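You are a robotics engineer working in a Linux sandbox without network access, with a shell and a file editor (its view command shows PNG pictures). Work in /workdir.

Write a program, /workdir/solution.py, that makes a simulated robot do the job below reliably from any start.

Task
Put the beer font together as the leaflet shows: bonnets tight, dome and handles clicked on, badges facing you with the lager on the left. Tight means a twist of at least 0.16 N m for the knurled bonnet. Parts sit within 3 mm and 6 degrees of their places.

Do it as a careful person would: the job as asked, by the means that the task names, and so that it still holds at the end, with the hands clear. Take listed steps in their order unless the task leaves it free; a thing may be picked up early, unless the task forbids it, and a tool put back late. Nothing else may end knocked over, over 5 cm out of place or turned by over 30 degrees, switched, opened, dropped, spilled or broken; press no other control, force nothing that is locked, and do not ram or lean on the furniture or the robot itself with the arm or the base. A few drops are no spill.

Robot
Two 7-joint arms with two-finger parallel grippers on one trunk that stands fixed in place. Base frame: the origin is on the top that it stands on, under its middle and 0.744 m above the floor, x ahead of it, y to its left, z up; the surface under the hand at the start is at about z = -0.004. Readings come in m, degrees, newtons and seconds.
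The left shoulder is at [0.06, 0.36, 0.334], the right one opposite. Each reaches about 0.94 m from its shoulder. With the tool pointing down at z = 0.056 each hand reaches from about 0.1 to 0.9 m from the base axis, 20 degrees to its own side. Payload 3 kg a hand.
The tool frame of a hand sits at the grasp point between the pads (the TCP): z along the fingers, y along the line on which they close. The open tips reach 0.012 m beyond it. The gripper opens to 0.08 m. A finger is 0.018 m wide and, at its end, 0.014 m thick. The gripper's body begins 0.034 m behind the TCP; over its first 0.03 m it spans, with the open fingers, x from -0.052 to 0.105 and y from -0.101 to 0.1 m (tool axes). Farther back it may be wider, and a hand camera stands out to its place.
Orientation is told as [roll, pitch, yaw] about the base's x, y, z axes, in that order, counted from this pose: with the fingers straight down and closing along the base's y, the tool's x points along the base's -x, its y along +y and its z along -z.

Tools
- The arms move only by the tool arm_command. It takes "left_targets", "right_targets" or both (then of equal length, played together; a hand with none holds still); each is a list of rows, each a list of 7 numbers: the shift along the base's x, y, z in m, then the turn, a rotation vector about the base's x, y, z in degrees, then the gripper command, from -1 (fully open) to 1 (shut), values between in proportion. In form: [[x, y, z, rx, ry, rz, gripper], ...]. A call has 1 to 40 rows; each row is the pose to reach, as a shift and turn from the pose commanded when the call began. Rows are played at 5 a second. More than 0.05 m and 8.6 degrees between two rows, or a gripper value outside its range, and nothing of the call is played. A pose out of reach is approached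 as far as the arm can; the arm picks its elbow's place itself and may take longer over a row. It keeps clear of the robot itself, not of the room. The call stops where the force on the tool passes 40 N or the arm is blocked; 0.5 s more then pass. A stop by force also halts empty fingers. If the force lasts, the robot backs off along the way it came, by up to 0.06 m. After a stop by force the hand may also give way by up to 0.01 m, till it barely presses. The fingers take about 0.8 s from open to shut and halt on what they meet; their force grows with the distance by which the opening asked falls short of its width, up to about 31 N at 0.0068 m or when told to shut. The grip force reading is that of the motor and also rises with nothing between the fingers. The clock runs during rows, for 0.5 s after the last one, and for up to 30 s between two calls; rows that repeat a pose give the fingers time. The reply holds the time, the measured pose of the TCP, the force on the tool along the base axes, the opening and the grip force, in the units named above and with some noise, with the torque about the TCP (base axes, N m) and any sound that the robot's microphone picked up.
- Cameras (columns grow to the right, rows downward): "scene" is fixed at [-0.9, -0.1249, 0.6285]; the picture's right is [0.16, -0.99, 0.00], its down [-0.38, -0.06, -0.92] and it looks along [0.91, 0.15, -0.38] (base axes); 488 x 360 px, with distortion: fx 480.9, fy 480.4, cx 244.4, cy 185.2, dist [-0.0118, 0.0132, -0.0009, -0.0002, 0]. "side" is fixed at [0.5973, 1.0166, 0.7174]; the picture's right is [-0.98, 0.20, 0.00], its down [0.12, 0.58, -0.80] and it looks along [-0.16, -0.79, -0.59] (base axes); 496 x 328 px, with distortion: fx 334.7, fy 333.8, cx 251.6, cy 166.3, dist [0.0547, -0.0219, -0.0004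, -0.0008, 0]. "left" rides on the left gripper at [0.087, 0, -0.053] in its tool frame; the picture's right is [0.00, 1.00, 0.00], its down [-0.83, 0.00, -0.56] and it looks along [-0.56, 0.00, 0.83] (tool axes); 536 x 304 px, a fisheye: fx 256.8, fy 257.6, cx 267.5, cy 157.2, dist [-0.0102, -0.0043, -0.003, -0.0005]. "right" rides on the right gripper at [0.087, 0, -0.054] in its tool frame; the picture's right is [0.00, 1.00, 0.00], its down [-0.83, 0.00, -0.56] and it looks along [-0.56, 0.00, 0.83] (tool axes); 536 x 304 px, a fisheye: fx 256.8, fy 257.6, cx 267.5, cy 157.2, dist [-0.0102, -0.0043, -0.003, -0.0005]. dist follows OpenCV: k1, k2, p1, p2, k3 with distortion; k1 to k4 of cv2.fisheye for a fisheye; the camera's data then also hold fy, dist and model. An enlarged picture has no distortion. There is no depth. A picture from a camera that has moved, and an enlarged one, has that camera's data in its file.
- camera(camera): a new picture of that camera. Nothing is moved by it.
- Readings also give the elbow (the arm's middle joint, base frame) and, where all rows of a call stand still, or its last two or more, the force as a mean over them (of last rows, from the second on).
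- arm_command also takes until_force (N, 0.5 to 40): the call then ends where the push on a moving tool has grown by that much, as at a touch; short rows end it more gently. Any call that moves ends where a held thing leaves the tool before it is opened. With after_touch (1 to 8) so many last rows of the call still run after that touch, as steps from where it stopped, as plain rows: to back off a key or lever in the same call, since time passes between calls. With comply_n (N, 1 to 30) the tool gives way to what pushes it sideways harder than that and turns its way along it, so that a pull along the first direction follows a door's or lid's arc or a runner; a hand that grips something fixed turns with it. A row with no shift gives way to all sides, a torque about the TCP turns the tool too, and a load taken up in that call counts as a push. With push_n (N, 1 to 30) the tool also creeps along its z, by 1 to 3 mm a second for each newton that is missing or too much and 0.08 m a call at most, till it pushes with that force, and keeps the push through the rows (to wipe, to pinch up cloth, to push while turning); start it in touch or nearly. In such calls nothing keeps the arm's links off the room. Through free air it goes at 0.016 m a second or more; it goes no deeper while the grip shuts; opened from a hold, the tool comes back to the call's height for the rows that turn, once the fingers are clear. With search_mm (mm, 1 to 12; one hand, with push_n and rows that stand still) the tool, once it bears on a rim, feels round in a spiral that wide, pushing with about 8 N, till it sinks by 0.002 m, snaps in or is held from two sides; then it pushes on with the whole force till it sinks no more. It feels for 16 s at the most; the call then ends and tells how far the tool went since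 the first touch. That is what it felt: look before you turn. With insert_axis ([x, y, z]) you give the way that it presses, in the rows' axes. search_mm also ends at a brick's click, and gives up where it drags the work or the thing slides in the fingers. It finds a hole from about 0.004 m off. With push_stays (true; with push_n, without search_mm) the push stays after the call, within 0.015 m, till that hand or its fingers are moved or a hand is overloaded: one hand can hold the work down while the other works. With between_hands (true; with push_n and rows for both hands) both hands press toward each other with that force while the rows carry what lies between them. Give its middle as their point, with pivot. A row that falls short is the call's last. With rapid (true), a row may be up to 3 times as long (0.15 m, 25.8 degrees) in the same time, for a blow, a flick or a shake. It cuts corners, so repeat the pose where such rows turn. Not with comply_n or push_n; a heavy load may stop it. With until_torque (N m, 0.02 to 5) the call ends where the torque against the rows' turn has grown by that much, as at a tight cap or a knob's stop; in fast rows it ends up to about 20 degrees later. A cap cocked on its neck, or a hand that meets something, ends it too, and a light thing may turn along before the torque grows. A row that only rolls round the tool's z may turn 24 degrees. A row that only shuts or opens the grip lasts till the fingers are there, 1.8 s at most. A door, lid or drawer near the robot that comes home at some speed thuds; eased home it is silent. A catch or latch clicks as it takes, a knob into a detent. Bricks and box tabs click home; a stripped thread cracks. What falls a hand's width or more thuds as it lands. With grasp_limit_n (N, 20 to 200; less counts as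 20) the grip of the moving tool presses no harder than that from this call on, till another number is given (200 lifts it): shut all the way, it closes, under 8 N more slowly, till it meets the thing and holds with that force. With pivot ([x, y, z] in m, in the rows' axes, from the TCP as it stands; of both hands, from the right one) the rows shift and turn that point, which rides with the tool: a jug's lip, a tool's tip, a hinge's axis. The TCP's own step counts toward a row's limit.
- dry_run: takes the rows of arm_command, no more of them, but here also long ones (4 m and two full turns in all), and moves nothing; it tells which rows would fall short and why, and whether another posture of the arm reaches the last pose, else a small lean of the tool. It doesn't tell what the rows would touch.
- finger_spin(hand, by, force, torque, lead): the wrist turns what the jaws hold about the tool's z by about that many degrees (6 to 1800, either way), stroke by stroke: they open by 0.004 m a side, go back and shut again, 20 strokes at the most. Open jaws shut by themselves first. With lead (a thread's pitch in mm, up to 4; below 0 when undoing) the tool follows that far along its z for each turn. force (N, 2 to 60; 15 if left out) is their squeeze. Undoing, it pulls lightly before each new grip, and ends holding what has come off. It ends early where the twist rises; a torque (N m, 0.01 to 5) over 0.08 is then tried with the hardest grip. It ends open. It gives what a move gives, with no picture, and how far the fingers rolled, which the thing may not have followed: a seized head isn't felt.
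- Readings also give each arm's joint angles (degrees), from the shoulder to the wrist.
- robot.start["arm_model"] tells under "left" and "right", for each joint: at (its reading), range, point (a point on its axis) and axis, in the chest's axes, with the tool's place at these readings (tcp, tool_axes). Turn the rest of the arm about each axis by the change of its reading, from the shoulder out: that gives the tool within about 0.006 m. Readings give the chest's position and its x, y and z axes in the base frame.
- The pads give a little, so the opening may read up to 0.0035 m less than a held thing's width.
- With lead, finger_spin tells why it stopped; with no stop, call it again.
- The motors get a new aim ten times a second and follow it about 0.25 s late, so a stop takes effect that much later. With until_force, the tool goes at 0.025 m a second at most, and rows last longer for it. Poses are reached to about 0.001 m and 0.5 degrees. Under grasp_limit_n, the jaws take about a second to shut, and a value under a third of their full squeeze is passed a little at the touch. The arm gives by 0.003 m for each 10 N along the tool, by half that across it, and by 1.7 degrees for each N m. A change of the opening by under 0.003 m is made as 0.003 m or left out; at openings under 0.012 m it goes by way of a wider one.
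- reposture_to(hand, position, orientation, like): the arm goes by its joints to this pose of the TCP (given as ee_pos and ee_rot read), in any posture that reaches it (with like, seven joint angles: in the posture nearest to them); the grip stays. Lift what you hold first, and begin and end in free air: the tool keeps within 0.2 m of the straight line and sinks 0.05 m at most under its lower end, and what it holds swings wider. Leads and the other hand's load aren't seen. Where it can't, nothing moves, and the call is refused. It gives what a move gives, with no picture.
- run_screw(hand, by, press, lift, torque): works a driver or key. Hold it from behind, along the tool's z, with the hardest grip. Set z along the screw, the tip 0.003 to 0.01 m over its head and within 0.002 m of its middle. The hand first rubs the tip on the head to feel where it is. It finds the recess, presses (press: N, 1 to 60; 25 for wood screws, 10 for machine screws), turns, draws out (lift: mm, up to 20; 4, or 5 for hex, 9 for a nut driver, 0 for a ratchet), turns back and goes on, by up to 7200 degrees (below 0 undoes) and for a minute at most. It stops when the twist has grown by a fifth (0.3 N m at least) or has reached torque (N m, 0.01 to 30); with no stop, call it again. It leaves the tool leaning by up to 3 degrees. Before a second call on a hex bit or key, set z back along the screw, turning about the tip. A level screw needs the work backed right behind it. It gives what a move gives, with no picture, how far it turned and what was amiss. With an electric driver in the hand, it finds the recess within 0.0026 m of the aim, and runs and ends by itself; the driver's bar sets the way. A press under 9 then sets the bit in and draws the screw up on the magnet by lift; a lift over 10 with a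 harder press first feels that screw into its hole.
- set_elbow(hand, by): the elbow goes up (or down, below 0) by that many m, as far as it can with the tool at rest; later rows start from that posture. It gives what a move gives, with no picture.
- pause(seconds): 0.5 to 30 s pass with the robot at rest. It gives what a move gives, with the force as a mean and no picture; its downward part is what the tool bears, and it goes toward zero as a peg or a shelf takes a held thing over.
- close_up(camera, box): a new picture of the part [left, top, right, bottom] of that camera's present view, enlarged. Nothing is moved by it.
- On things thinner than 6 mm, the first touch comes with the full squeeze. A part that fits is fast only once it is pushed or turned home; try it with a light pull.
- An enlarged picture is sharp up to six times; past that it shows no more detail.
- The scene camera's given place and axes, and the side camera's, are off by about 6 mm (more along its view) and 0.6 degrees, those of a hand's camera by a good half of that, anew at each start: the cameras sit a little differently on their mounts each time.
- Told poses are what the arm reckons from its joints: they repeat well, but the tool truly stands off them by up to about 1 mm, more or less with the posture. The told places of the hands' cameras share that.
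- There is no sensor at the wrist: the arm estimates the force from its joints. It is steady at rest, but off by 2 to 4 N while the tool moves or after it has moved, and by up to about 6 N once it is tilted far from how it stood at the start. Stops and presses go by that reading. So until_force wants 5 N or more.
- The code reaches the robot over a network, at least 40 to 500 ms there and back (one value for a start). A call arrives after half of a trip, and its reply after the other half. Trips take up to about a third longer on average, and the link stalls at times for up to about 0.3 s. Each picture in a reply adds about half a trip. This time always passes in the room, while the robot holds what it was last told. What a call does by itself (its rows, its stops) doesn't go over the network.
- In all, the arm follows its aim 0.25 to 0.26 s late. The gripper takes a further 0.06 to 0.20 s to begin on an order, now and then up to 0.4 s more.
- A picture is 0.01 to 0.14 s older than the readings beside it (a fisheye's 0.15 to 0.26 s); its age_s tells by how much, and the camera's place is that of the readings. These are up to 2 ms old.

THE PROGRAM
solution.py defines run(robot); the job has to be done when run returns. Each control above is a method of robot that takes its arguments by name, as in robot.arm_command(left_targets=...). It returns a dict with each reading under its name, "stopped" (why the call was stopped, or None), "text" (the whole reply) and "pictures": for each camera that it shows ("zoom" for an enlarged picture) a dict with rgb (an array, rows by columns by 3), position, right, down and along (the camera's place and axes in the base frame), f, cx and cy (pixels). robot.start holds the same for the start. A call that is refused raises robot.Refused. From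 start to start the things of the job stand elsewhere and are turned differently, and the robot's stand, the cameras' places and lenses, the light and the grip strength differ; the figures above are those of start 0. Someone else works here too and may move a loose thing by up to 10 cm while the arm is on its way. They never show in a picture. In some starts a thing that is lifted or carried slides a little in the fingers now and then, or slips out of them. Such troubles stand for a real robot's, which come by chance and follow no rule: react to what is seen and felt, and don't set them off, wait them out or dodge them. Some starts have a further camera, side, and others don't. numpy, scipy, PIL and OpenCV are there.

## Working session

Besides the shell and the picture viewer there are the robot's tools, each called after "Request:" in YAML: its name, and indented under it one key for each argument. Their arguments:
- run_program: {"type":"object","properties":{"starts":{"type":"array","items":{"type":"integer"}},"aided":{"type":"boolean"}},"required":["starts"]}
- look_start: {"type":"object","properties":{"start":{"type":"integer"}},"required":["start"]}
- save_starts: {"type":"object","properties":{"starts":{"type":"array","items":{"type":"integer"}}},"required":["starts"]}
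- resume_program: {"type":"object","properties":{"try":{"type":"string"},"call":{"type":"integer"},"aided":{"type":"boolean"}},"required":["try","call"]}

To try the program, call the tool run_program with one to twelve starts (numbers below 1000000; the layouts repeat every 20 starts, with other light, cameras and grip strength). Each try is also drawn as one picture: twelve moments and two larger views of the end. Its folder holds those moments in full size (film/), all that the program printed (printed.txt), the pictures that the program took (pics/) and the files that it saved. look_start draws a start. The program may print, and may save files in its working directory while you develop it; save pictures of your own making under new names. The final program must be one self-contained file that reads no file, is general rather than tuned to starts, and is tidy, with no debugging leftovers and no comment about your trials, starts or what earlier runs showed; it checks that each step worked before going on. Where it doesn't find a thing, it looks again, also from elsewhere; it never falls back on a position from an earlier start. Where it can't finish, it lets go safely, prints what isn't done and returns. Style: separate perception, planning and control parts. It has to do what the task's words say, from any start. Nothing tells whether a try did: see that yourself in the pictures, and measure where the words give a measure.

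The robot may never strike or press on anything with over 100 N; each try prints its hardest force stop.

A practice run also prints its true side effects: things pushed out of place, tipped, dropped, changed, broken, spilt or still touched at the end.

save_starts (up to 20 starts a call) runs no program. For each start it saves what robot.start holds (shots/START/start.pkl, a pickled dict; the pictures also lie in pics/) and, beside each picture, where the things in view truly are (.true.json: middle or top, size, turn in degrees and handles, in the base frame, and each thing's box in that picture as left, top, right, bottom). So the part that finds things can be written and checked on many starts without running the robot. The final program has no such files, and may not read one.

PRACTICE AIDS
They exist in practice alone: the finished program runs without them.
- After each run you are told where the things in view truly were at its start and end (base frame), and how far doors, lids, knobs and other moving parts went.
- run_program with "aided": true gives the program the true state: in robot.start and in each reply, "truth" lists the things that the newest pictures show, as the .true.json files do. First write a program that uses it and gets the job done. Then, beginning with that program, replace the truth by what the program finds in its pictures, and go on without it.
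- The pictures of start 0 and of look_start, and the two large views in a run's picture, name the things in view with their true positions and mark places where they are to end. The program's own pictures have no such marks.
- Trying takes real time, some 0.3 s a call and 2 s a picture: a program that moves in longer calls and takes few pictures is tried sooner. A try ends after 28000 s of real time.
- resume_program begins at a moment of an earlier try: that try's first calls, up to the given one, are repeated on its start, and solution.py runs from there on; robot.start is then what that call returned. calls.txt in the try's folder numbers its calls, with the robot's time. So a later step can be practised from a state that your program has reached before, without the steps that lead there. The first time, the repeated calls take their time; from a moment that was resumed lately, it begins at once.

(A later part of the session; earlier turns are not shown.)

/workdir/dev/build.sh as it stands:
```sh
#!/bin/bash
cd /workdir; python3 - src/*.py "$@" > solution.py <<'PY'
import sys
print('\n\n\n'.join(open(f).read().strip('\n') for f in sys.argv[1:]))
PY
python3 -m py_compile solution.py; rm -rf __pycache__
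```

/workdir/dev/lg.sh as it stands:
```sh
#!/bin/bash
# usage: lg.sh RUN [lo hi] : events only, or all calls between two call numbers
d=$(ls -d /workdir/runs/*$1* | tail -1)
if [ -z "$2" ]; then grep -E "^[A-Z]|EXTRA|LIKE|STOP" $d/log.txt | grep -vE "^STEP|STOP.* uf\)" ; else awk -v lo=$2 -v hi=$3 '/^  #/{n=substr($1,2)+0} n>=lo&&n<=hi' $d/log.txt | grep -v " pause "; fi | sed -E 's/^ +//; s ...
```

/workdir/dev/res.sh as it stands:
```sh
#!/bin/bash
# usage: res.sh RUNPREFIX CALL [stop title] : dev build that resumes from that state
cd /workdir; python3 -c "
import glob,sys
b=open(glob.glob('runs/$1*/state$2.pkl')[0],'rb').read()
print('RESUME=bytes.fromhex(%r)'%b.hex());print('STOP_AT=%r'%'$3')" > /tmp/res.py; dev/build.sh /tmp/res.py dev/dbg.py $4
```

```bash
cd /workdir; W=150 dev/lg.sh 052_start111 20 92;  W=150 dev/lg.sh 052_start111 215 241
```

```text
#21 r 5x[-0.2,-0.1,-40.2] uf=12 [352.8,159.9,284.2] F [2.1,0.4,4.1] w 10.6 31.6  
FIT3 font_near font [-0.38 -0.83 -0.5] [0. -0. -0.] s1.000 g0.16>0.33 
FIT4 check_load piston [-0.26 -0.1 -0.73] [-0.09 0. -0.] s1.001 g0.29>0.41 m0.40
LOAD 
#25 r 2x[-0.6,0.4,-22.2] uf=12 [352.1,160.5,262.2] F [2.1,0.2,2.0] w 10.6 31.3  
#26 r 1x[0.1,-0.2,-3.3] uf=12 [352.3,160.2,259.2] F [1.4,-0.9,2.4] w 10.6 32.2  
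#27 r 18x[0.0,0.0,-39.5] uf=7 [352.2,160.4,257.5] F [1.3,-1.7,1.9] w 10.6 31.8  STOP row 3 (right uf) 
#28 r 1x[0.0,0.0,-1.5] [352.3,160.4,257.3] F [1.2,-1.9,3.9] w 10.6 31.9  
#29 r 1x[0.0,0.0,-1.5] [352.1,160.7,257.3] F [-0.9,-2.4,6.0] w 10.6 32.0  
#30 r 1x[0.0,-0.1,-1.5] [351.8,160.6,256.9] F [1.0,-0.6,8.7] w 10.6 32.2  
#31 r 1x[0.1,0.0,-1.5] [352.0,161.0,256.5] F [0.1,-2.5,11.3] w 10.6 32.2  
#32 r 1x[0.0,-0.4,-1.5] [352.2,160.4,255.4] F [-0.8,-0.8,11.1] w 10.6 31.7  
#33 r 1x[0.0,0.0,-1.5] [352.0,160.4,254.8] F [1.0,0.0,14.4] w 10.6 31.9  
#34 r 1x[0.0,0.0,-1.5] [352.0,160.2,254.1] F [-0.5,0.5,13.4] w 10.6 31.8  
#35 r 1x[0.0,0.0,-1.5] [352.0,160.1,251.9] F [-1.1,0.0,14.3] w 10.6 32.1  
#36 r 1x[0.0,0.0,-1.5] [352.2,160.3,250.7] F [-1.2,0.5,14.5] w 10.6 32.2  
#37 r 1x[0.0,0.0,-1.5] [352.5,160.3,249.2] F [-1.2,1.7,15.4] w 10.6 31.5  
#38 r 1x[-0.0,0.0,-1.5] [352.5,160.5,248.6] F [-1.4,1.3,17.1] w 10.6 32.0  
#39 r 1x[-0.0,0.0,-1.5] [353.1,160.8,248.1] F [-1.6,2.2,19.1] w 10.8 31.8  
#40 r 1x[-0.6,-0.2,-1.5] [353.3,161.2,247.8] F [-0.2,3.3,20.0] w 10.8 31.7  
#41 r 1x[-0.8,-0.6,-1.5] [352.8,160.9,247.6] F [2.4,4.2,21.1] w 10.8 31.6  
#42 r 1x[-0.3,-0.3,-1.5] [352.4,160.8,247.0] F [1.9,2.3,23.0] w 10.8 31.7  
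#43 r 1x[0.0,-0.2,-1.5] [352.7,160.7,245.8] F [3.6,3.0,23.8] w 10.8 32.3  
#44 r 1x[-0.2,-0.1,-1.5] [352.5,160.5,245.0] F [2.6,3.3,24.0] w 10.8 31.6  
#45 r 1x[-0.0,0.0,-1.5] [352.3,160.6,243.0] F [2.6,4.5,24.6] w 10.8 31.4  
#46 r 1x[0.0,0.0,-1.5] [352.6,160.8,242.6] F [2.9,4.7,26.2] w 11.0 32.3  
#47 r 1x[-0.1,-0.2,-1.5] [352.6,160.8,242.5] F [2.2,3.2,30.1] w 11.0 31.7  
#48 r 1x[-0.1,-0.2,-1.5] [352.6,160.9,242.5] F [2.1,2.6,31.9] w 11.0 31.9  
#49 r 5x[2.2,2.1,16.5] [352.0,159.4,240.2] F [1.3,4.1,-3.3] w 10.8 31.9  
#50 r 7x[0.0,0.0,36.4] [352.0,160.1,279.2] F [2.3,0.4,-1.2] w 10.8 31.8  
ENTER left piston False [-0.17 -0.32 48.8] 
FIT5 check_load piston [0.19 0.1 -3.82] [0.15 -0.53 0.] s1.009 g0.14>0.54 m0.50
LOAD 
#53 r 2x[-0.4,-0.1,-19.6] uf=12 [351.7,159.9,259.6] F [2.7,-2.2,2.8] w 10.8 31.9  
#54 r 1x[0.1,0.3,-4.3] uf=12 [351.7,160.0,255.1] F [0.7,0.3,2.1] w 10.8 31.8  
#55 r 18x[0.0,0.0,-39.5] uf=7 [351.9,160.0,237.7] F [-1.0,1.4,2.5] w 10.8 32.0  STOP row 11 (right uf) 
#56 r 1x[0.0,0.0,-1.5] [352.1,160.2,237.7] F [-2.1,1.2,6.3] w 10.8 32.2  
#57 r 1x[0.0,0.0,-1.5] [352.1,160.3,237.7] F [-2.6,0.0,9.9] w 10.8 31.5  
#58 r 1x[0.0,0.0,-1.5] [352.0,160.2,237.6] F [-3.0,0.2,11.3] w 10.8 32.1  
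#59 r 1x[0.0,0.0,-1.5] [352.0,160.3,237.6] F [-3.6,-1.1,14.8] w 10.8 32.1  
#60 r 1x[0.0,0.0,-1.5] [352.4,160.4,237.5] F [-2.6,-2.8,15.8] w 10.8 31.9  
#61 r 1x[-0.3,0.0,-1.5] [352.1,160.6,237.3] F [-2.4,-2.8,18.3] w 10.8 31.6  
#62 r 1x[0.0,-0.1,-1.5] [352.0,161.0,236.6] F [-2.0,-2.4,18.9] w 10.8 31.6  
#63 r 1x[0.0,-0.5,-1.5] [352.3,160.8,235.2] F [-2.3,-1.8,18.9] w 10.8 32.1  
#64 r 1x[-0.2,-0.3,-1.5] [352.1,160.6,234.1] F [-0.5,-0.8,19.4] w 10.8 32.0  
#65 r 1x[0.0,-0.1,-1.5] [352.1,160.5,232.6] F [-1.0,-0.5,20.4] w 10.8 32.0  
#66 r 1x[0.0,0.0,-1.5] [352.2,160.6,231.3] F [-0.2,-0.6,20.6] w 10.8 31.6  
#67 r 1x[-0.1,-0.1,-1.5] [352.3,160.4,229.7] F [-0.4,0.0,21.7] w 10.8 32.6  
#68 r 1x[-0.2,0.0,-1.5] [352.2,160.5,228.5] F [-0.9,0.4,21.8] w 10.8 31.9  
#69 r 1x[-0.1,0.0,-1.5] [352.1,160.9,225.6] F [0.6,-0.1,18.6] w 11.2 32.1  
#70 r 3x[0.7,1.2,8.9] [352.2,160.8,227.1] F [1.5,1.7,5.8] w 11.0 31.8  
#71 r 9x[0.0,0.0,49.7] [351.7,160.4,274.8] F [-0.2,0.6,-0.3] w 11.0 32.0  
ENTER left piston False [-0.23 -0.17 47.98] 
FIT6 check_load piston [0.08 -0.6 -0.51] [0.04 -0.04 0.] s1.009 g0.16>0.53 m0.50
LOAD 
#74 r 2x[0.3,-0.5,-16.3] uf=12 [351.6,159.3,258.5] F [0.4,0.5,2.7] w 11.0 31.8  
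#75 r 1x[0.6,0.4,-3.5] uf=12 [352.3,160.2,255.4] F [0.0,-1.6,2.9] w 11.0 32.3  
#76 r 18x[0.0,0.0,-39.5] uf=7 [352.0,160.2,242.1] F [-0.6,0.0,2.6] w 11.0 31.6  STOP row 9 (right uf) 
#77 r 3x[0.0,0.0,0.0] push_n=10 search_mm=4 insert_axis=[0,0,-1] [352.2,159.9,228.0] F [-0.4,2.4,3.6] w 11.0 32.2  STOP row 3 (right hand): it sank an
#78 r 6x[0.0,0.0,-12.5] uf=7 [352.2,160.0,228.0] F [0.5,2.4,2.7] w 11.0 31.3  STOP row 3 (right uf) 
ENTER left piston True [0.19 1.24 0.6] 
#79 r 1x[0.0,0.0,0.0] [352.1,160.0,228.2] F [0.5,2.6,2.4] w 11.0 32.1  
#80 r 1x[-0.0,-0.9,-1.5] [352.1,159.8,228.2] F [0.1,4.1,4.6] w 11.0 31.7  
#81 r 1x[-0.0,-0.7,-1.5] [352.1,159.7,228.1] F [-0.3,4.1,6.6] w 11.0 31.5  
#82 r 1x[-0.0,-0.6,-1.5] [352.1,159.2,227.7] F [1.6,5.8,7.0] w 11.0 32.2  
#83 r 1x[-0.0,-0.1,-1.5] [352.1,159.5,227.2] F [0.1,3.8,13.9] w 11.0 31.6  
#84 r 1x[-0.0,-0.4,-1.5] [352.3,159.4,226.8] F [-0.1,6.3,9.3] w 11.0 32.4  
#85 r 1x[-0.2,-0.3,-1.5] [352.4,159.4,226.4] F [-1.2,4.8,12.7] w 11.0 31.8  
#86 r 2x[-0.2,1.8,7.4] [351.9,159.7,227.5] F [3.9,4.0,3.2] w 11.0 32.1  
FASTEN left piston True
#87 r 3x[0.0,0.0,0.0] [351.9,159.7,227.6] F [2.3,1.2,0.5] w 26.0 0.1  
#88 r 4x[0.1,0.6,36.2] uf=12 [351.5,158.6,262.5] F [1.0,-1.4,-1.1] w 26.0 0.0  
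#91 r 5x[0.0,0.0,40.0] uf=12 [351.4,159.1,302.3] F [2.7,-0.7,1.0] w 26.0 0.1  
FIT7 seen_on_seat piston [-0.03 0.35 -0.49] [1.04 1.29 -0.] s1.000 g0.32>0.68 m0.68
SEEN left piston (True,([0.27,0.47,0.51]),'')
STEP @93 left bonnet
CHOOSE @93 left bonnet ('left','tilt',0,0.0,0.3,0.047) 2s
#216 l 5x[-0.4,-0.2,-40.1] uf=12 [342.2,39.8,284.3] F [-0.6,0.7,0.1] w 10.8 31.9  
FIT21 font_near font [-0.51 0.81 -0.76] [0.01 -0. -0.] s1.000 g0.12>0.47 
FIT22 check_load piston [0.08 -0.03 -0.66] [0.26 0.23 0.] s1.015 g0.46>0.38 m0.33
LOAD 
#220 l 2x[-0.3,0.9,-21.5] uf=12 [341.0,40.6,262.8] F [-0.7,0.0,0.5] w 10.8 31.7  
#221 l 1x[0.7,0.2,-4.2] uf=12 [341.7,40.7,258.5] F [-1.8,0.9,0.7] w 10.8 31.7  
#222 l 18x[0.0,0.0,-39.5] uf=7 [341.9,40.4,236.6] F [-1.8,0.2,-1.8] w 10.8 32.4  STOP row 12 (left uf) 
ENTER right piston True [0.29 -0.2 5.62] 
#223 l 1x[0.0,0.0,0.0] [341.9,40.4,236.6] F [-2.1,0.6,-2.6] w 10.8 32.4  
#224 l 1x[0.0,0.0,-1.5] [341.9,40.4,236.6] F [-1.9,0.6,0.2] w 10.8 32.5  
#225 l 1x[0.0,0.0,-1.5] [341.9,40.4,236.6] F [-2.1,0.8,3.2] w 10.8 32.4  
#226 l 1x[0.0,0.0,-1.5] [342.0,40.4,236.2] F [-2.7,2.0,6.9] w 10.8 31.6  
#227 l 1x[-0.1,0.0,-1.5] [342.1,40.4,235.0] F [-3.0,2.2,6.9] w 10.8 32.3  
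#228 l 1x[-0.2,0.0,-1.5] [342.0,40.5,233.6] F [-2.5,1.5,6.3] w 10.8 31.5  
#229 l 1x[-0.1,0.0,-1.5] [342.0,40.3,232.2] F [-2.1,1.1,6.5] w 10.8 32.2  
#230 l 1x[-0.1,0.0,-1.5] [341.7,40.7,231.5] F [-3.4,1.8,8.8] w 10.8 32.3  
#231 l 1x[0.0,0.0,-1.5] [341.8,40.6,230.5] F [-1.9,0.4,7.2] w 10.8 32.2  
#232 l 1x[0.0,0.0,-1.5] [341.6,40.3,229.6] F [-3.1,2.6,12.5] w 10.8 32.1  
#233 l 2x[0.1,0.2,6.5] [341.5,40.8,229.9] F [-2.5,-2.2,-3.7] w 10.8 32.2  
FASTEN right piston True
#234 l 3x[0.0,0.0,0.0] [341.5,40.9,230.8] F [-0.9,0.1,-0.4] w 26.6 0.0  
#235 l 4x[0.3,0.2,36.2] uf=12 [342.6,41.5,267.6] F [-0.5,0.4,-1.5] w 26.6 0.1  
#236 l 1x[-0.7,-0.7,-1.8] uf=12 [341.2,40.2,265.8] F [-0.3,0.8,-0.5] w 26.6 0.1  
#239 l 4x[0.0,0.0,40.0] uf=12 [340.7,40.4,306.1] F [-0.3,0.7,-2.5] w 26.6 0.2  
FIT23 seen_on_seat piston [1.25 0.06 -0.96] [-0.51 1.91 0.01] s1.000 g0.61>0.64 m0.64
SEEN right piston (True,([-1.29,-1.68,1.01]),'')
STEP @241 right bonnet
```

```bash
cd /workdir; grep ^STEP runs/050_start111/log.txt; dev/res.sh 050_start111 378 'right bonnet'
```

```text
STEP @66 drip tray
STEP @115 drip grid
STEP @156 left seal
STEP @187 left piston
STEP @285 left bonnet
STEP @345 right seal
STEP @378 right piston
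```

Request:
resume_program:
  try: "050_start111"
  call: 378

```text
start 111: the program ran to its end; ended at 757 s after 47 calls; force stops 0; side effects: none; picture: runs/053_start111/film.png
truly, at the start (base frame, m): steel drip tray middle [0.322, 0.383, 0.006], turned 15.0 degrees; black drip grid middle [0.122, 0.023, 0.004], turned -89.0 degrees; red seat seal middle [0.238, 0.218, -0.002], turned -157.0 degrees; white piston middle [0.237, -0.044, 0.018], turned -176.0 degrees; yellow lager badge middle [0.345, -0.121, 0.032], turned -96.0 degrees; red seat seal middle [0.553, 0.021, -0.002], turned 151.0 degrees; white piston middle [0.228, -0.218, 0.018], turned 27.0 degrees; green cider badge middle [0.336, -0.218, 0.032], turned -96.0 degrees; knurled bonnet middle [0.463, 0.284, 0.001], turned 175.0 degrees; black tap handle middle [0.483, -0.161, 0.005], turned 54.0 degrees; knurled bonnet middle [0.461, 0.42, 0.001], turned 83.0 degrees; black tap handle middle [0.453, -0.206, 0.005], turned 146.0 degrees; copper dome cap middle [0.371, 0.535, 0.008], turned 153.0 degrees; font leaflet middle [0.623, 0.357, 0.12], turned -98.0 degrees; pillar candle middle [0.939, -0.159, 0.156], turned 84.0 degrees; pillar candle middle [0.952, -0.03, 0.168], turned 84.0 degrees
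truly, at the end (base frame, m): steel drip tray middle [0.318, 0.103, 0.012], turned -96.0 degrees; black drip grid middle [0.319, 0.104, 0.026], turned 84.0 degrees; red seat seal middle [0.353, 0.162, 0.181], turned -157.0 degrees; white piston middle [0.341, 0.041, 0.21], turned -166.0 degrees; yellow lager badge middle [0.345, -0.121, 0.032], turned -96.0 degrees; white piston middle [0.354, 0.161, 0.21], turned 178.0 degrees; green cider badge middle [0.336, -0.218, 0.032], turned -96.0 degrees; knurled bonnet middle [0.464, 0.284, 0.001], turned 175.0 degrees; black tap handle middle [0.483, -0.161, 0.005], turned 54.0 degrees; knurled bonnet middle [0.413, 0.459, 0.001], turned 78.0 degrees; black tap handle middle [0.453, -0.206, 0.005], turned 146.0 degrees; copper dome cap middle [0.371, 0.535, 0.008], turned 153.0 degrees
right piston: the piston lies otherwise than it seemed
right piston: done
```

```bash
cd /workdir; cat runs/050_start111/printed.txt | head -30; W=170 dev/lg.sh 050_start111 285 346 | grep -v "^#.*repos\|^LOAD"; echo; dev/lg.sh 053_start111
```

```text
drip tray: done
drip grid: done
left seal: done
left piston: the left piston is not in its place
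left piston: done
left bonnet: the bonnet is not where it was
left bonnet: done
right seal: done
right piston: the piston lies otherwise than it seemed
right piston: the right piston is not in its place
Stopped: no piston is to be found.
Not done: right piston, right bonnet, dome, lager badge, cider badge, left handle, right handle
#286 l 3x[0.0,0.0,0.0] [355.1,161.0,303.9] F [-1.1,1.0,-1.0] w 47.1 0.0  
#291 l 6x[0.1,-1.7,-50.3] uf=12 [461.6,420.3,45.3] F [-0.5,0.2,-0.6] w 47.1 0.0  
FIT28 inspect bonnet [-0.38 0.42 -0.09] [-0.25 0.57 -0.48] s1.000 g0.30>0.37 m-0.00
SETBACK the bonnet is not where it was
SEEK bonnet 8 [(0.41,[415.0,458.0,3.0],1.0)] 3s
CHOOSE @306 left bonnet ('left','tilt',0,0.0,0.64,0.047) 2s
#311 l 6x[1.2,-0.6,-50.6] uf=12 [414.1,458.7,47.4] F [-1.4,0.4,1.4] w 47.1 0.0  
FIT29 inspect bonnet [-1.21 1.03 2.44] [-0.19 0.39 -0.4] s1.000 g0.26>0.53 m0.49
#314 l 1x[-0.8,1.5,-2.5] [414.0,460.5,45.5] F [-0.9,0.2,1.4] w 47.1 0.2  
#315 l 8x[0.7,-0.8,-36.0] uf=7 [414.2,460.0,9.0] F [-0.6,1.1,0.5] w 47.1 0.1  
#316 l 3x[0.0,0.0,0.0] grasp_limit_n=200 [414.3,459.9,9.0] F [-0.7,1.0,0.5] w 32.6 31.8  
#317 l 4x[0.1,0.2,35.0] [414.2,460.2,44.2] F [-1.2,0.7,-1.2] w 32.6 32.2  
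#318 l 4x[-0.8,0.9,40.0] [413.3,460.5,84.0] F [-0.4,0.5,-0.8] w 32.6 32.4  
FIT30 check_load bonnet [-0.08 -0.06 -0.93] [-0.09 -0.43 -0.] s1.004 g0.25>0.75 m0.68
#325 l 5x[0.2,0.2,-40.1] uf=12 [354.7,160.8,278.5] F [-1.3,-0.8,-0.6] w 32.6 32.2  
FIT31 font_near font [0.05 0.31 -1.12] [0. -0.02 -0.03] s1.000 g0.28>0.44 
FIT32 check_load bonnet [0.03 0.45 -0.17] [-0.08 -0.14 -0.] s1.002 g0.77>0.69 m0.59
#329 l 2x[-0.1,-0.1,-21.0] uf=12 [354.6,160.9,258.0] F [-0.8,0.6,1.3] w 32.6 31.6  
#330 l 1x[-0.3,-0.7,-4.4] uf=12 [353.9,160.0,253.1] F [-0.5,1.4,0.9] w 32.6 31.7  
#331 l 27x[0.0,0.0,-57.4] uf=7 [354.5,160.6,212.8] F [-0.9,0.2,0.0] w 32.3 31.5  STOP row 21 (left uf) 
ENTER left bonnet True [0.25 0.32 4.61] 
#332 finge l by=1800 force=15 torque=0.3 lead=1.5 [353.2,161.3,207.8] F [-0.8,1.6,0.7] w 50.2 0.0  EXTRA {'strokes': 7}
#333 finge l by=1800 force=15 torque=0.3 lead=1.5 [353.1,161.1,207.6] F [-0.8,1.9,-0.7] w 49.3 0.1  STOP t the wrist rose to the torque asked for EXTRA {'strokes': 2}
#334 l 5x[1.4,-0.5,0.0] [354.6,160.4,207.4] F [-0.1,-0.1,-0.4] w 49.3 0.0  
#335 l 9x[0.0,0.0,0.0] [354.8,160.8,207.8] F [-1.1,0.3,-0.3] w 49.3 0.1  
#336 l 2x[0.0,0.0,0.0] [354.7,160.8,207.6] F [-0.9,1.0,-0.6] w 49.3 0.1  
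#337 l 3x[0.0,0.0,0.0] [354.6,160.6,207.5] F [-1.0,1.0,-0.5] w 31.9 32.2  
#338 l 30x[0.0,0.0,0.0] until_torque=0.3 [354.6,160.6,207.5] F [-1.7,0.7,0.0] w 31.9 31.9  STOP row 4 (left hand): the torque grew by the amount asked; the commanded pose
FASTEN left bonnet True
#339 l 3x[0.0,0.0,0.0] [354.6,160.6,207.5] F [-1.6,0.6,-0.3] w 48.0 0.0  
#340 l 4x[0.2,-0.1,35.0] uf=12 [354.4,160.8,242.0] F [-1.3,0.4,-2.2] w 48.0 0.1  
#343 l 4x[0.0,0.0,40.0] uf=12 [354.7,160.8,282.3] F [0.0,0.1,-1.5] w 48.0 0.1  
FIT33 seen_on_seat bonnet [-0.63 -0.05 1.39] [-1.32 -0.37 -0.] s1.000 g0.50>0.59 m0.59
SEEN left bonnet (True,([0.6 ,-0.35,-1.42]),'')
STEP @345 right seal
CHOOSE @345 right seal ('left','tilt',10,1.25,1.07,0.029) 2s
#346 l 3x[0.0,0.0,0.0] [354.8,160.8,282.2] F [0.1,0.1,-1.5] w 29.0 0.0  

CHOOSE @1 right piston ('left','tilt',90,2.75,2.09,0.026) 3s
FIT1 inspect piston [1.78 0.04 2.19] [-0.01 4.57 -0.55] s1.000 g0.21>0.63 m0.58
SETBACK the piston lies otherwise than it seemed
SHIFT piston 10.17476223218829 ('left',(2.15),([0.41,0.38,0.]))
CHOOSE @9 right piston ('left','tilt',90,2.15,3.27,0.026) 25s
FIT2 inspect piston [-0.87 0.01 1.02] [0.01 -0.38 0.07] s1.000 g0.60>0.62 m0.60
FIT3 check_load piston [0.14 -0. 0.22] [-0. -0.37 0.09] s1.003 g0.60>0.53 m0.61
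LOAD 
FIT4 font_near font [0.38 -0.48 -0.06] [-0. 0. -0.01] s1.000 g0.39>0.49 
FIT5 check_load piston [0.15 0.3 -0.32] [-0. 0.16 0.02] s1.005 g0.54>0.63 m0.56
LOAD 
ENTER right piston True [0. -0.45 0.79] 
FASTEN right piston True
FIT6 seen_on_seat piston [0.49 0.18 -1.55] [0. -2.51 0.03] s1.000 g0.65>0.67 m0.67
SEEN right piston (True,([-1.94,-1.84,0.52]),'')
```

```bash
cd /workdir; cat /tmp/lim.py; dev/build.sh; cp solution.py dev/good_053.py; rm -rf dev/src_053; cp -r src dev/src_053; dev/build.sh /tmp/lim.py dev/dbg.py; df -h /workdir | tail -1
```

```text
MAX_SETBACKS=16;MAX_CALLS=1400
/dev/vda        252G   13G   69G  16% /
```

Request:
run_program:
  starts: [121,127,132,134,140,124,126,123]

```text
start 121: the program ran to its end; ended at 1333 s after 650 calls; force stops 0; side effects: none; picture: runs/054_start121/film.png
truly, at the start (base frame, m): steel drip tray middle [0.173, 0.13, 0.008], turned 39.0 degrees; black drip grid middle [0.141, -0.191, 0.006], turned -77.0 degrees; red seat seal middle [0.316, -0.163, 0.0], turned -138.0 degrees; white piston middle [0.244, -0.33, 0.021], turned -67.0 degrees; yellow lager badge middle [0.34, -0.252, 0.035], turned -89.0 degrees; red seat seal middle [0.35, 0.136, 0.0], turned 55.0 degrees; white piston middle [0.38, -0.288, 0.031], turned 22.0 degrees; green cider badge middle [0.341, -0.354, 0.035], turned -89.0 degrees; knurled bonnet middle [0.397, 0.142, 0.003], turned -150.0 degrees; black tap handle middle [0.444, -0.155, 0.008], turned 123.0 degrees; knurled bonnet middle [0.426, 0.213, 0.003], turned -95.0 degrees; black tap handle middle [0.497, -0.315, 0.008], turned -77.0 degrees; copper dome cap middle [0.246, 0.325, 0.01], turned -54.0 degrees; font leaflet middle [0.587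, 0.245, 0.133], turned -94.0 degrees
truly, at the end (base frame, m): steel drip tray middle [0.287, -0.035, 0.014], turned -89.0 degrees; black drip grid middle [0.287, -0.035, 0.029], turned 91.0 degrees; red seat seal middle [0.317, -0.096, 0.19], turned 180.0 degrees; white piston middle [0.317, -0.096, 0.22], turned 159.0 degrees; yellow lager badge middle [0.391, 0.032, 0.24], turned -89.0 degrees; red seat seal middle [0.315, 0.03, 0.19], turned 79.0 degrees; white piston middle [0.315, 0.029, 0.22], turned -10.0 degrees; green cider badge middle [0.394, -0.095, 0.24], turned -89.0 degrees; knurled bonnet middle [0.317, -0.096, 0.209], turned 25.0 degrees; black tap handle middle [0.317, -0.096, 0.263], turned -89.0 degrees; knurled bonnet middle [0.315, 0.03, 0.209], turned -90.0 degrees; black tap handle middle [0.315, 0.029, 0.263], turned 102.0 degrees; copper dome cap middle [0.393, -0.032, 0.241], turned 18.0 degrees
drip tray: the tray is not where it was
drip tray: done
drip grid: done
left seal: done
left piston: done
left bonnet: done
right seal: done
right piston: done
right bonnet: done
dome: done
lager badge: done
cider badge: done
left handle: done
right handle: done
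The font is put together.

start 127: the program ran to its end; ended at 2265 s after 1037 calls; force stops 0; side effects: none; picture: runs/054_start127/film.png
truly, at the start (base frame, m): steel drip tray middle [0.484, 0.401, 0.011], turned -180.0 degrees; black drip grid middle [-0.127, 0.113, 0.009], turned -157.0 degrees; red seat seal middle [0.145, 0.257, 0.003], turned -25.0 degrees; white piston middle [0.277, -0.212, 0.025], turned -170.0 degrees; yellow lager badge middle [0.08, -0.059, 0.04], turned -130.0 degrees; red seat seal middle [0.086, 0.24, 0.003], turned -125.0 degrees; white piston middle [0.139, -0.215, 0.006], turned -127.0 degrees; green cider badge middle [0.012, -0.14, 0.04], turned -130.0 degrees; knurled bonnet middle [0.335, 0.312, 0.007], turned -75.0 degrees; black tap handle middle [0.262, -0.183, 0.011], turned -53.0 degrees; knurled bonnet middle [0.406, 0.188, 0.007], turned -84.0 degrees; black tap handle middle [0.162, -0.131, 0.019], turned -84.0 degrees; copper dome cap middle [0.279, 0.416, 0.013], turned -23.0 degrees; pillar candle middle [0.632, -0.331, 0.17], turned 50.0 degrees; font leaflet middle [0.641, 0.178, 0.126], turned -130.0 degrees; pillar candle middle [0.548, -0.431, 0.162], turned 50.0 degrees
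truly, at the end (base frame, m): steel drip tray middle [0.182, 0.138, 0.018], turned 50.0 degrees; black drip grid middle [0.182, 0.139, 0.033], turned -130.0 degrees; red seat seal middle [0.164, 0.069, 0.199], turned 133.0 degrees; white piston middle [0.248, 0.169, 0.23], turned 169.0 degrees; yellow lager badge middle [0.308, 0.118, 0.251], turned -130.0 degrees; white piston middle [0.164, 0.07, 0.23], turned -132.0 degrees; green cider badge middle [0.224, 0.019, 0.251], turned -130.0 degrees; knurled bonnet middle [0.248, 0.169, 0.219], turned 80.0 degrees; black tap handle middle [0.248, 0.169, 0.275], turned -155.0 degrees; knurled bonnet middle [0.164, 0.069, 0.219], turned -80.0 degrees; black tap handle middle [0.164, 0.07, 0.275], turned -77.0 degrees; copper dome cap middle [0.266, 0.068, 0.252], turned -12.0 degrees; sausage middle [-0.007, -1.102, 0.135]; lighter button middle [0.361, -1.087, 0.154], slid to -0.0 (shut 0.0, open 0.003)
truly, parts that move: lighter button slides from 0 (shut) to 3 (open) mm: -0 at the start, -0 to -0 on the way, -0 at the end
drip tray: the right arm has no room
drip tray: the tray has shifted too far in the fingers
drip tray: done
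drip grid: the right arm finds no way
drip grid: done
left seal: done
left piston: done
left bonnet: done
right seal: done
right piston: stopped in row 4 (left hand): the held thing left the tool; the commanded pose is now the measured one
right piston: the piston lies otherwise than it seemed
right piston: the fingers meet something
right piston: done
right bonnet: done
dome: done
lager badge: done
cider badge: done
left handle: done
right handle: done
The font is put together.

start 132: the program ran to its end; ended at 1732 s after 935 calls; force stops 0; side effects: none; picture: runs/054_start132/film.png
truly, at the start (base frame, m): steel drip tray middle [0.215, 0.345, 0.005], turned 111.0 degrees; black drip grid middle [0.136, -0.182, 0.003], turned -75.0 degrees; red seat seal middle [0.35, 0.235, -0.003], turned 35.0 degrees; white piston middle [0.24, -0.322, 0.019], turned -102.0 degrees; yellow lager badge middle [0.302, -0.206, 0.035], turned -94.0 degrees; red seat seal middle [0.324, 0.19, -0.003], turned 62.0 degrees; white piston middle [0.579, -0.129, 0.019], turned 27.0 degrees; green cider badge middle [0.295, -0.314, 0.035], turned -94.0 degrees; knurled bonnet middle [0.403, 0.2, 0.0], turned 125.0 degrees; black tap handle middle [0.492, -0.109, 0.005], turned -165.0 degrees; knurled bonnet middle [0.413, 0.283, 0.0], turned 27.0 degrees; black tap handle middle [0.461, -0.269, 0.005], turned -106.0 degrees; copper dome cap middle [0.139, 0.053, 0.007], turned -138.0 degrees; font leaflet middle [0.583, 0.352, 0.115], turned -89.0 degrees; pillar candle middle [0.891, -0.358, 0.147], turned 86.0 degrees; pillar candle middle [0.899, -0.228, 0.158], turned 86.0 degrees
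truly, at the end (base frame, m): steel drip tray middle [0.265, 0.013, 0.012], turned -94.0 degrees; black drip grid middle [0.265, 0.012, 0.028], turned 86.0 degrees; red seat seal middle [0.293, -0.057, 0.203], turned 169.0 degrees; white piston middle [0.292, -0.057, 0.24], turned 150.0 degrees; yellow lager badge middle [0.382, 0.072, 0.252], turned -94.0 degrees; red seat seal middle [0.301, 0.077, 0.199], turned 122.0 degrees; white piston middle [0.301, 0.077, 0.231], turned -70.0 degrees; green cider badge middle [0.374, -0.061, 0.252], turned -94.0 degrees; knurled bonnet middle [0.292, -0.057, 0.227], turned -2.0 degrees; black tap handle middle [0.292, -0.057, 0.287], turned -12.0 degrees; knurled bonnet middle [0.301, 0.077, 0.22], turned -18.0 degrees; black tap handle middle [0.301, 0.077, 0.277], turned 148.0 degrees; copper dome cap middle [0.378, 0.005, 0.253], turned -141.0 degrees
drip tray: done
drip grid: done
left seal: the seal is not where it was
left seal: done
left piston: done
left bonnet: done
right seal: done
dome: done
lager badge: done
cider badge: done
left handle: done
Not done: right piston, right bonnet, right handle

start 134: the program ran to its end; ended at 1237 s after 670 calls; force stops 0; side effects: none; picture: runs/054_start134/film.png
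truly, at the start (base frame, m): steel drip tray middle [0.248, 0.365, 0.01], turned 5.0 degrees; black drip grid middle [0.128, 0.063, 0.008], turned 93.0 degrees; red seat seal middle [0.37, 0.242, 0.003], turned 19.0 degrees; white piston middle [0.451, -0.195, 0.022], turned -136.0 degrees; yellow lager badge middle [0.273, -0.126, 0.036], turned -95.0 degrees; red seat seal middle [0.451, 0.414, 0.003], turned 131.0 degrees; white piston middle [0.104, -0.165, 0.022], turned -93.0 degrees; green cider badge middle [0.265, -0.222, 0.036], turned -95.0 degrees; knurled bonnet middle [0.501, 0.148, 0.006], turned 161.0 degrees; black tap handle middle [0.395, -0.099, 0.01], turned 13.0 degrees; knurled bonnet middle [0.374, 0.332, 0.006], turned 97.0 degrees; black tap handle middle [0.381, -0.174, 0.015], turned 51.0 degrees; copper dome cap middle [0.172, 0.266, 0.012], turned 89.0 degrees; font leaflet middle [0.594, 0.415, 0.122], turned -94.0 degrees; pillar candle middle [0.867, -0.156, 0.162], turned 85.0 degrees; pillar candle middle [0.855, -0.286, 0.155], turned 85.0 degrees
truly, at the end (base frame, m): steel drip tray middle [0.244, 0.1, 0.016], turned -95.0 degrees; black drip grid middle [0.245, 0.1, 0.03], turned -95.0 degrees; red seat seal middle [0.266, 0.037, 0.181], turned -119.0 degrees; white piston middle [0.278, 0.156, 0.21], turned -34.0 degrees; yellow lager badge middle [0.349, 0.15, 0.229], turned -95.0 degrees; red seat seal middle [0.277, 0.156, 0.181], turned 73.0 degrees; white piston middle [0.267, 0.037, 0.209], turned -74.0 degrees; green cider badge middle [0.338, 0.032, 0.229], turned -95.0 degrees; knurled bonnet middle [0.267, 0.038, 0.2], turned 78.0 degrees; black tap handle middle [0.267, 0.037, 0.251], turned -144.0 degrees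; knurled bonnet middle [0.277, 0.156, 0.2], turned 162.0 degrees; black tap handle middle [0.278, 0.156, 0.252], turned -113.0 degrees; copper dome cap middle [0.344, 0.091, 0.23], turned 156.0 degrees
drip tray: done
drip grid: done
left seal: done
left piston: done
left bonnet: done
right seal: done
right piston: done
right bonnet: done
dome: done
lager badge: done
cider badge: done
left handle: done
right handle: done
The font is put together.

start 140: the program ran to its end; ended at 1506 s after 809 calls; force stops 0; side effects: none; picture: runs/054_start140/film.png
truly, at the start (base frame, m): steel drip tray middle [0.437, 0.467, 0.008], turned 157.0 degrees; black drip grid middle [-0.059, 0.15, 0.006], turned -170.0 degrees; red seat seal middle [0.198, 0.075, 0.0], turned 0.0 degrees; white piston middle [0.336, -0.084, 0.021], turned -158.0 degrees; yellow lager badge middle [0.135, -0.001, 0.035], turned -139.0 degrees; red seat seal middle [0.379, 0.264, 0.0], turned 91.0 degrees; white piston middle [0.122, -0.078, 0.031], turned 108.0 degrees; green cider badge middle [0.059, -0.066, 0.035], turned -139.0 degrees; knurled bonnet middle [0.473, 0.035, 0.003], turned -125.0 degrees; black tap handle middle [0.212, -0.089, 0.013], turned 16.0 degrees; knurled bonnet middle [0.547, 0.022, 0.003], turned -35.0 degrees; black tap handle middle [0.149, -0.197, 0.008], turned 105.0 degrees; copper dome cap middle [0.602, 0.298, 0.01], turned 168.0 degrees; pillar candle middle [0.637, -0.354, 0.172], turned 41.0 degrees; font leaflet middle [0.751, 0.178, 0.124], turned -137.0 degrees; pillar candle middle [0.539, -0.439, 0.164], turned 41.0 degrees
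truly, at the end (base frame, m): steel drip tray middle [0.269, 0.18, 0.014], turned -139.0 degrees; black drip grid middle [0.27, 0.18, 0.029], turned 41.0 degrees; red seat seal middle [0.242, 0.117, 0.188], turned -30.0 degrees; white piston middle [0.337, 0.198, 0.217], turned -24.0 degrees; yellow lager badge middle [0.385, 0.141, 0.238], turned -139.0 degrees; red seat seal middle [0.336, 0.199, 0.188], turned -10.0 degrees; white piston middle [0.242, 0.117, 0.217], turned 141.0 degrees; green cider badge middle [0.291, 0.06, 0.238], turned -140.0 degrees; knurled bonnet middle [0.336, 0.198, 0.207], turned -62.0 degrees; black tap handle middle [0.337, 0.198, 0.261], turned 47.0 degrees; knurled bonnet middle [0.241, 0.117, 0.207], turned -111.0 degrees; black tap handle middle [0.242, 0.117, 0.261], turned -23.0 degrees; copper dome cap middle [0.338, 0.101, 0.239], turned 25.0 degrees; lighter button middle [0.25, -1.057, 0.151], slid to -0.0 (shut 0.0, open 0.003); gas lighter middle [0.271, -1.039, 0.132], turned 41.0 degrees
truly, parts that move: lighter button slides from 0 (shut) to 3 (open) mm: -0 at the start, -0 to -0 on the way, -0 at the end
drip tray: done
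drip grid: done
left seal: done
left piston: done
left bonnet: stopped in row 4 (right hand): the held thing left the tool; the commanded pose is now the measured one
left bonnet: done
right seal: done
right piston: done
right bonnet: done
dome: done
lager badge: done
cider badge: done
left handle: done
right handle: done
The font is put together.

start 124: the program ran to its end; ended at 1160 s after 677 calls; force stops 0; side effects: none; picture: runs/054_start124/film.png
truly, at the start (base frame, m): steel drip tray middle [0.144, 0.19, 0.001], turned 92.0 degrees; black drip grid middle [0.157, -0.225, -0.001], turned 0.0 degrees; red seat seal middle [0.137, 0.005, -0.006], turned 86.0 degrees; white piston middle [0.513, -0.027, 0.014], turned -157.0 degrees; yellow lager badge middle [0.303, -0.187, 0.027], turned -96.0 degrees; red seat seal middle [0.341, 0.299, -0.006], turned 44.0 degrees; white piston middle [0.445, -0.032, 0.014], turned -147.0 degrees; green cider badge middle [0.294, -0.28, 0.027], turned -96.0 degrees; knurled bonnet middle [0.534, 0.025, -0.003], turned 91.0 degrees; black tap handle middle [0.256, 0.018, 0.007], turned -3.0 degrees; knurled bonnet middle [0.402, 0.328, -0.003], turned -90.0 degrees; black tap handle middle [0.432, -0.183, 0.001], turned -20.0 degrees; copper dome cap middle [0.388, 0.214, 0.003], turned -32.0 degrees; font leaflet middle [0.627, 0.302, 0.123], turned -99.0 degrees; pillar candle middle [0.908, -0.093, 0.162], turned 84.0 degrees; pillar candle middle [0.895, -0.223, 0.152], turned 84.0 degrees
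truly, at the end (base frame, m): steel drip tray middle [0.275, 0.039, 0.007], turned -96.0 degrees; black drip grid middle [0.276, 0.04, 0.021], turned 84.0 degrees; red seat seal middle [0.299, -0.021, 0.169], turned 140.0 degrees; white piston middle [0.31, 0.095, 0.196], turned -63.0 degrees; yellow lager badge middle [0.38, 0.087, 0.215], turned -95.0 degrees; red seat seal middle [0.31, 0.095, 0.169], turned 67.0 degrees; white piston middle [0.298, -0.02, 0.196], turned 68.0 degrees; green cider badge middle [0.368, -0.028, 0.215], turned -95.0 degrees; knurled bonnet middle [0.298, -0.021, 0.187], turned -45.0 degrees; black tap handle middle [0.31, 0.095, 0.237], turned 78.0 degrees; knurled bonnet middle [0.31, 0.095, 0.187], turned -41.0 degrees; black tap handle middle [0.298, -0.02, 0.237], turned -147.0 degrees; copper dome cap middle [0.374, 0.03, 0.216], turned -17.0 degrees
drip tray: done
drip grid: done
left seal: the seal is not where it was
left seal: done
left piston: done
left bonnet: done
right seal: done
right piston: done
right bonnet: done
dome: done
lager badge: done
cider badge: done
left handle: done
right handle: done
The font is put together.

start 126: the program ran to its end; ended at 1426 s after 694 calls; force stops 1, the hardest at 48 N; side effects: none; picture: runs/054_start126/film.png
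truly, at the start (base frame, m): steel drip tray middle [0.405, 0.386, 0.009], turned 101.0 degrees; black drip grid middle [-0.071, 0.127, 0.007], turned -151.0 degrees; red seat seal middle [0.196, 0.314, 0.001], turned -131.0 degrees; white piston middle [0.165, 0.119, 0.029], turned -141.0 degrees; yellow lager badge middle [0.133, -0.005, 0.038], turned -142.0 degrees; red seat seal middle [0.61, 0.204, 0.001], turned 152.0 degrees; white piston middle [0.159, 0.061, 0.023], turned 151.0 degrees; green cider badge middle [0.05, -0.07, 0.038], turned -142.0 degrees; knurled bonnet middle [0.501, 0.009, 0.004], turned -70.0 degrees; black tap handle middle [0.272, -0.112, 0.008], turned 179.0 degrees; knurled bonnet middle [0.486, 0.239, 0.004], turned -68.0 degrees; black tap handle middle [0.182, -0.198, 0.008], turned 119.0 degrees; copper dome cap middle [0.632, 0.294, 0.011], turned 83.0 degrees; pillar candle middle [0.618, -0.383, 0.172], turned 38.0 degrees; font leaflet middle [0.767, 0.142, 0.123], turned -143.0 degrees
truly, at the end (base frame, m): steel drip tray middle [0.274, 0.169, 0.015], turned 38.0 degrees; black drip grid middle [0.274, 0.168, 0.031], turned 38.0 degrees; red seat seal middle [0.241, 0.104, 0.198], turned 76.0 degrees; white piston middle [0.343, 0.184, 0.23], turned 145.0 degrees; yellow lager badge middle [0.392, 0.122, 0.251], turned -142.0 degrees; red seat seal middle [0.343, 0.184, 0.198], turned 154.0 degrees; white piston middle [0.24, 0.103, 0.23], turned -30.0 degrees; green cider badge middle [0.289, 0.041, 0.251], turned -142.0 degrees; knurled bonnet middle [0.344, 0.185, 0.219], turned 140.0 degrees; black tap handle middle [0.343, 0.184, 0.275], turned 152.0 degrees; knurled bonnet middle [0.24, 0.103, 0.219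], turned 28.0 degrees; black tap handle middle [0.24, 0.103, 0.275], turned -102.0 degrees; copper dome cap middle [0.341, 0.082, 0.252], turned 32.0 degrees; lighter button middle [0.199, -1.068, 0.151], slid to -0.0 (shut 0.0, open 0.003); gas lighter middle [0.221, -1.052, 0.132], turned 38.0 degrees
truly, parts that move: lighter button slides from 0 (shut) to 3 (open) mm: -0 at the start, -0 to -0 on the way, -0 at the end
drip tray: done
drip grid: the grid is not where it was
drip grid: done
left seal: done
left piston: done
left bonnet: done
right seal: done
right piston: done
right bonnet: done
dome: done
lager badge: done
cider badge: done
left handle: done
right handle: done
The font is put together.

start 123: the program ran to its end; ended at 1195 s after 635 calls; force stops 0; side effects: none; picture: runs/054_start123/film.png
truly, at the start (base frame, m): steel drip tray middle [0.407, 0.444, 0.007], turned -85.0 degrees; black drip grid middle [0.208, -0.219, 0.004], turned 64.0 degrees; red seat seal middle [0.513, 0.38, -0.001], turned -108.0 degrees; white piston middle [0.542, -0.129, 0.02], turned -25.0 degrees; yellow lager badge middle [0.347, -0.077, 0.035], turned -94.0 degrees; red seat seal middle [0.169, 0.443, -0.001], turned -108.0 degrees; white piston middle [0.474, -0.277, 0.02], turned 170.0 degrees; green cider badge middle [0.339, -0.183, 0.035], turned -94.0 degrees; knurled bonnet middle [0.56, 0.106, 0.002], turned 68.0 degrees; black tap handle middle [0.497, -0.031, 0.006], turned -48.0 degrees; knurled bonnet middle [0.407, 0.289, 0.002], turned 44.0 degrees; black tap handle middle [0.469, -0.14, 0.012], turned -63.0 degrees; copper dome cap middle [0.298, 0.295, 0.009], turned -71.0 degrees; font leaflet middle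 [0.654, 0.486, 0.126], turned -94.0 degrees
truly, at the end (base frame, m): steel drip tray middle [0.311, 0.142, 0.013], turned 86.0 degrees; black drip grid middle [0.312, 0.142, 0.029], turned -94.0 degrees; red seat seal middle [0.349, 0.206, 0.197], turned 178.0 degrees; white piston middle [0.349, 0.207, 0.229], turned 122.0 degrees; yellow lager badge middle [0.429, 0.2, 0.25], turned -94.0 degrees; red seat seal middle [0.339, 0.074, 0.197], turned 51.0 degrees; white piston middle [0.339, 0.074, 0.229], turned -161.0 degrees; green cider badge middle [0.419, 0.068, 0.25], turned -95.0 degrees; knurled bonnet middle [0.349, 0.207, 0.218], turned 128.0 degrees; black tap handle middle [0.339, 0.074, 0.275], turned -115.0 degrees; knurled bonnet middle [0.339, 0.075, 0.218], turned 84.0 degrees; black tap handle middle [0.35, 0.208, 0.275], turned -49.0 degrees; copper dome cap middle [0.424, 0.135, 0.251], turned -6.0 degrees
drip tray: done
drip grid: done
left seal: done
left piston: done
left bonnet: done
right seal: done
right piston: done
right bonnet: done
dome: done
lager badge: done
cider badge: done
left handle: done
right handle: done
The font is put together.
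```

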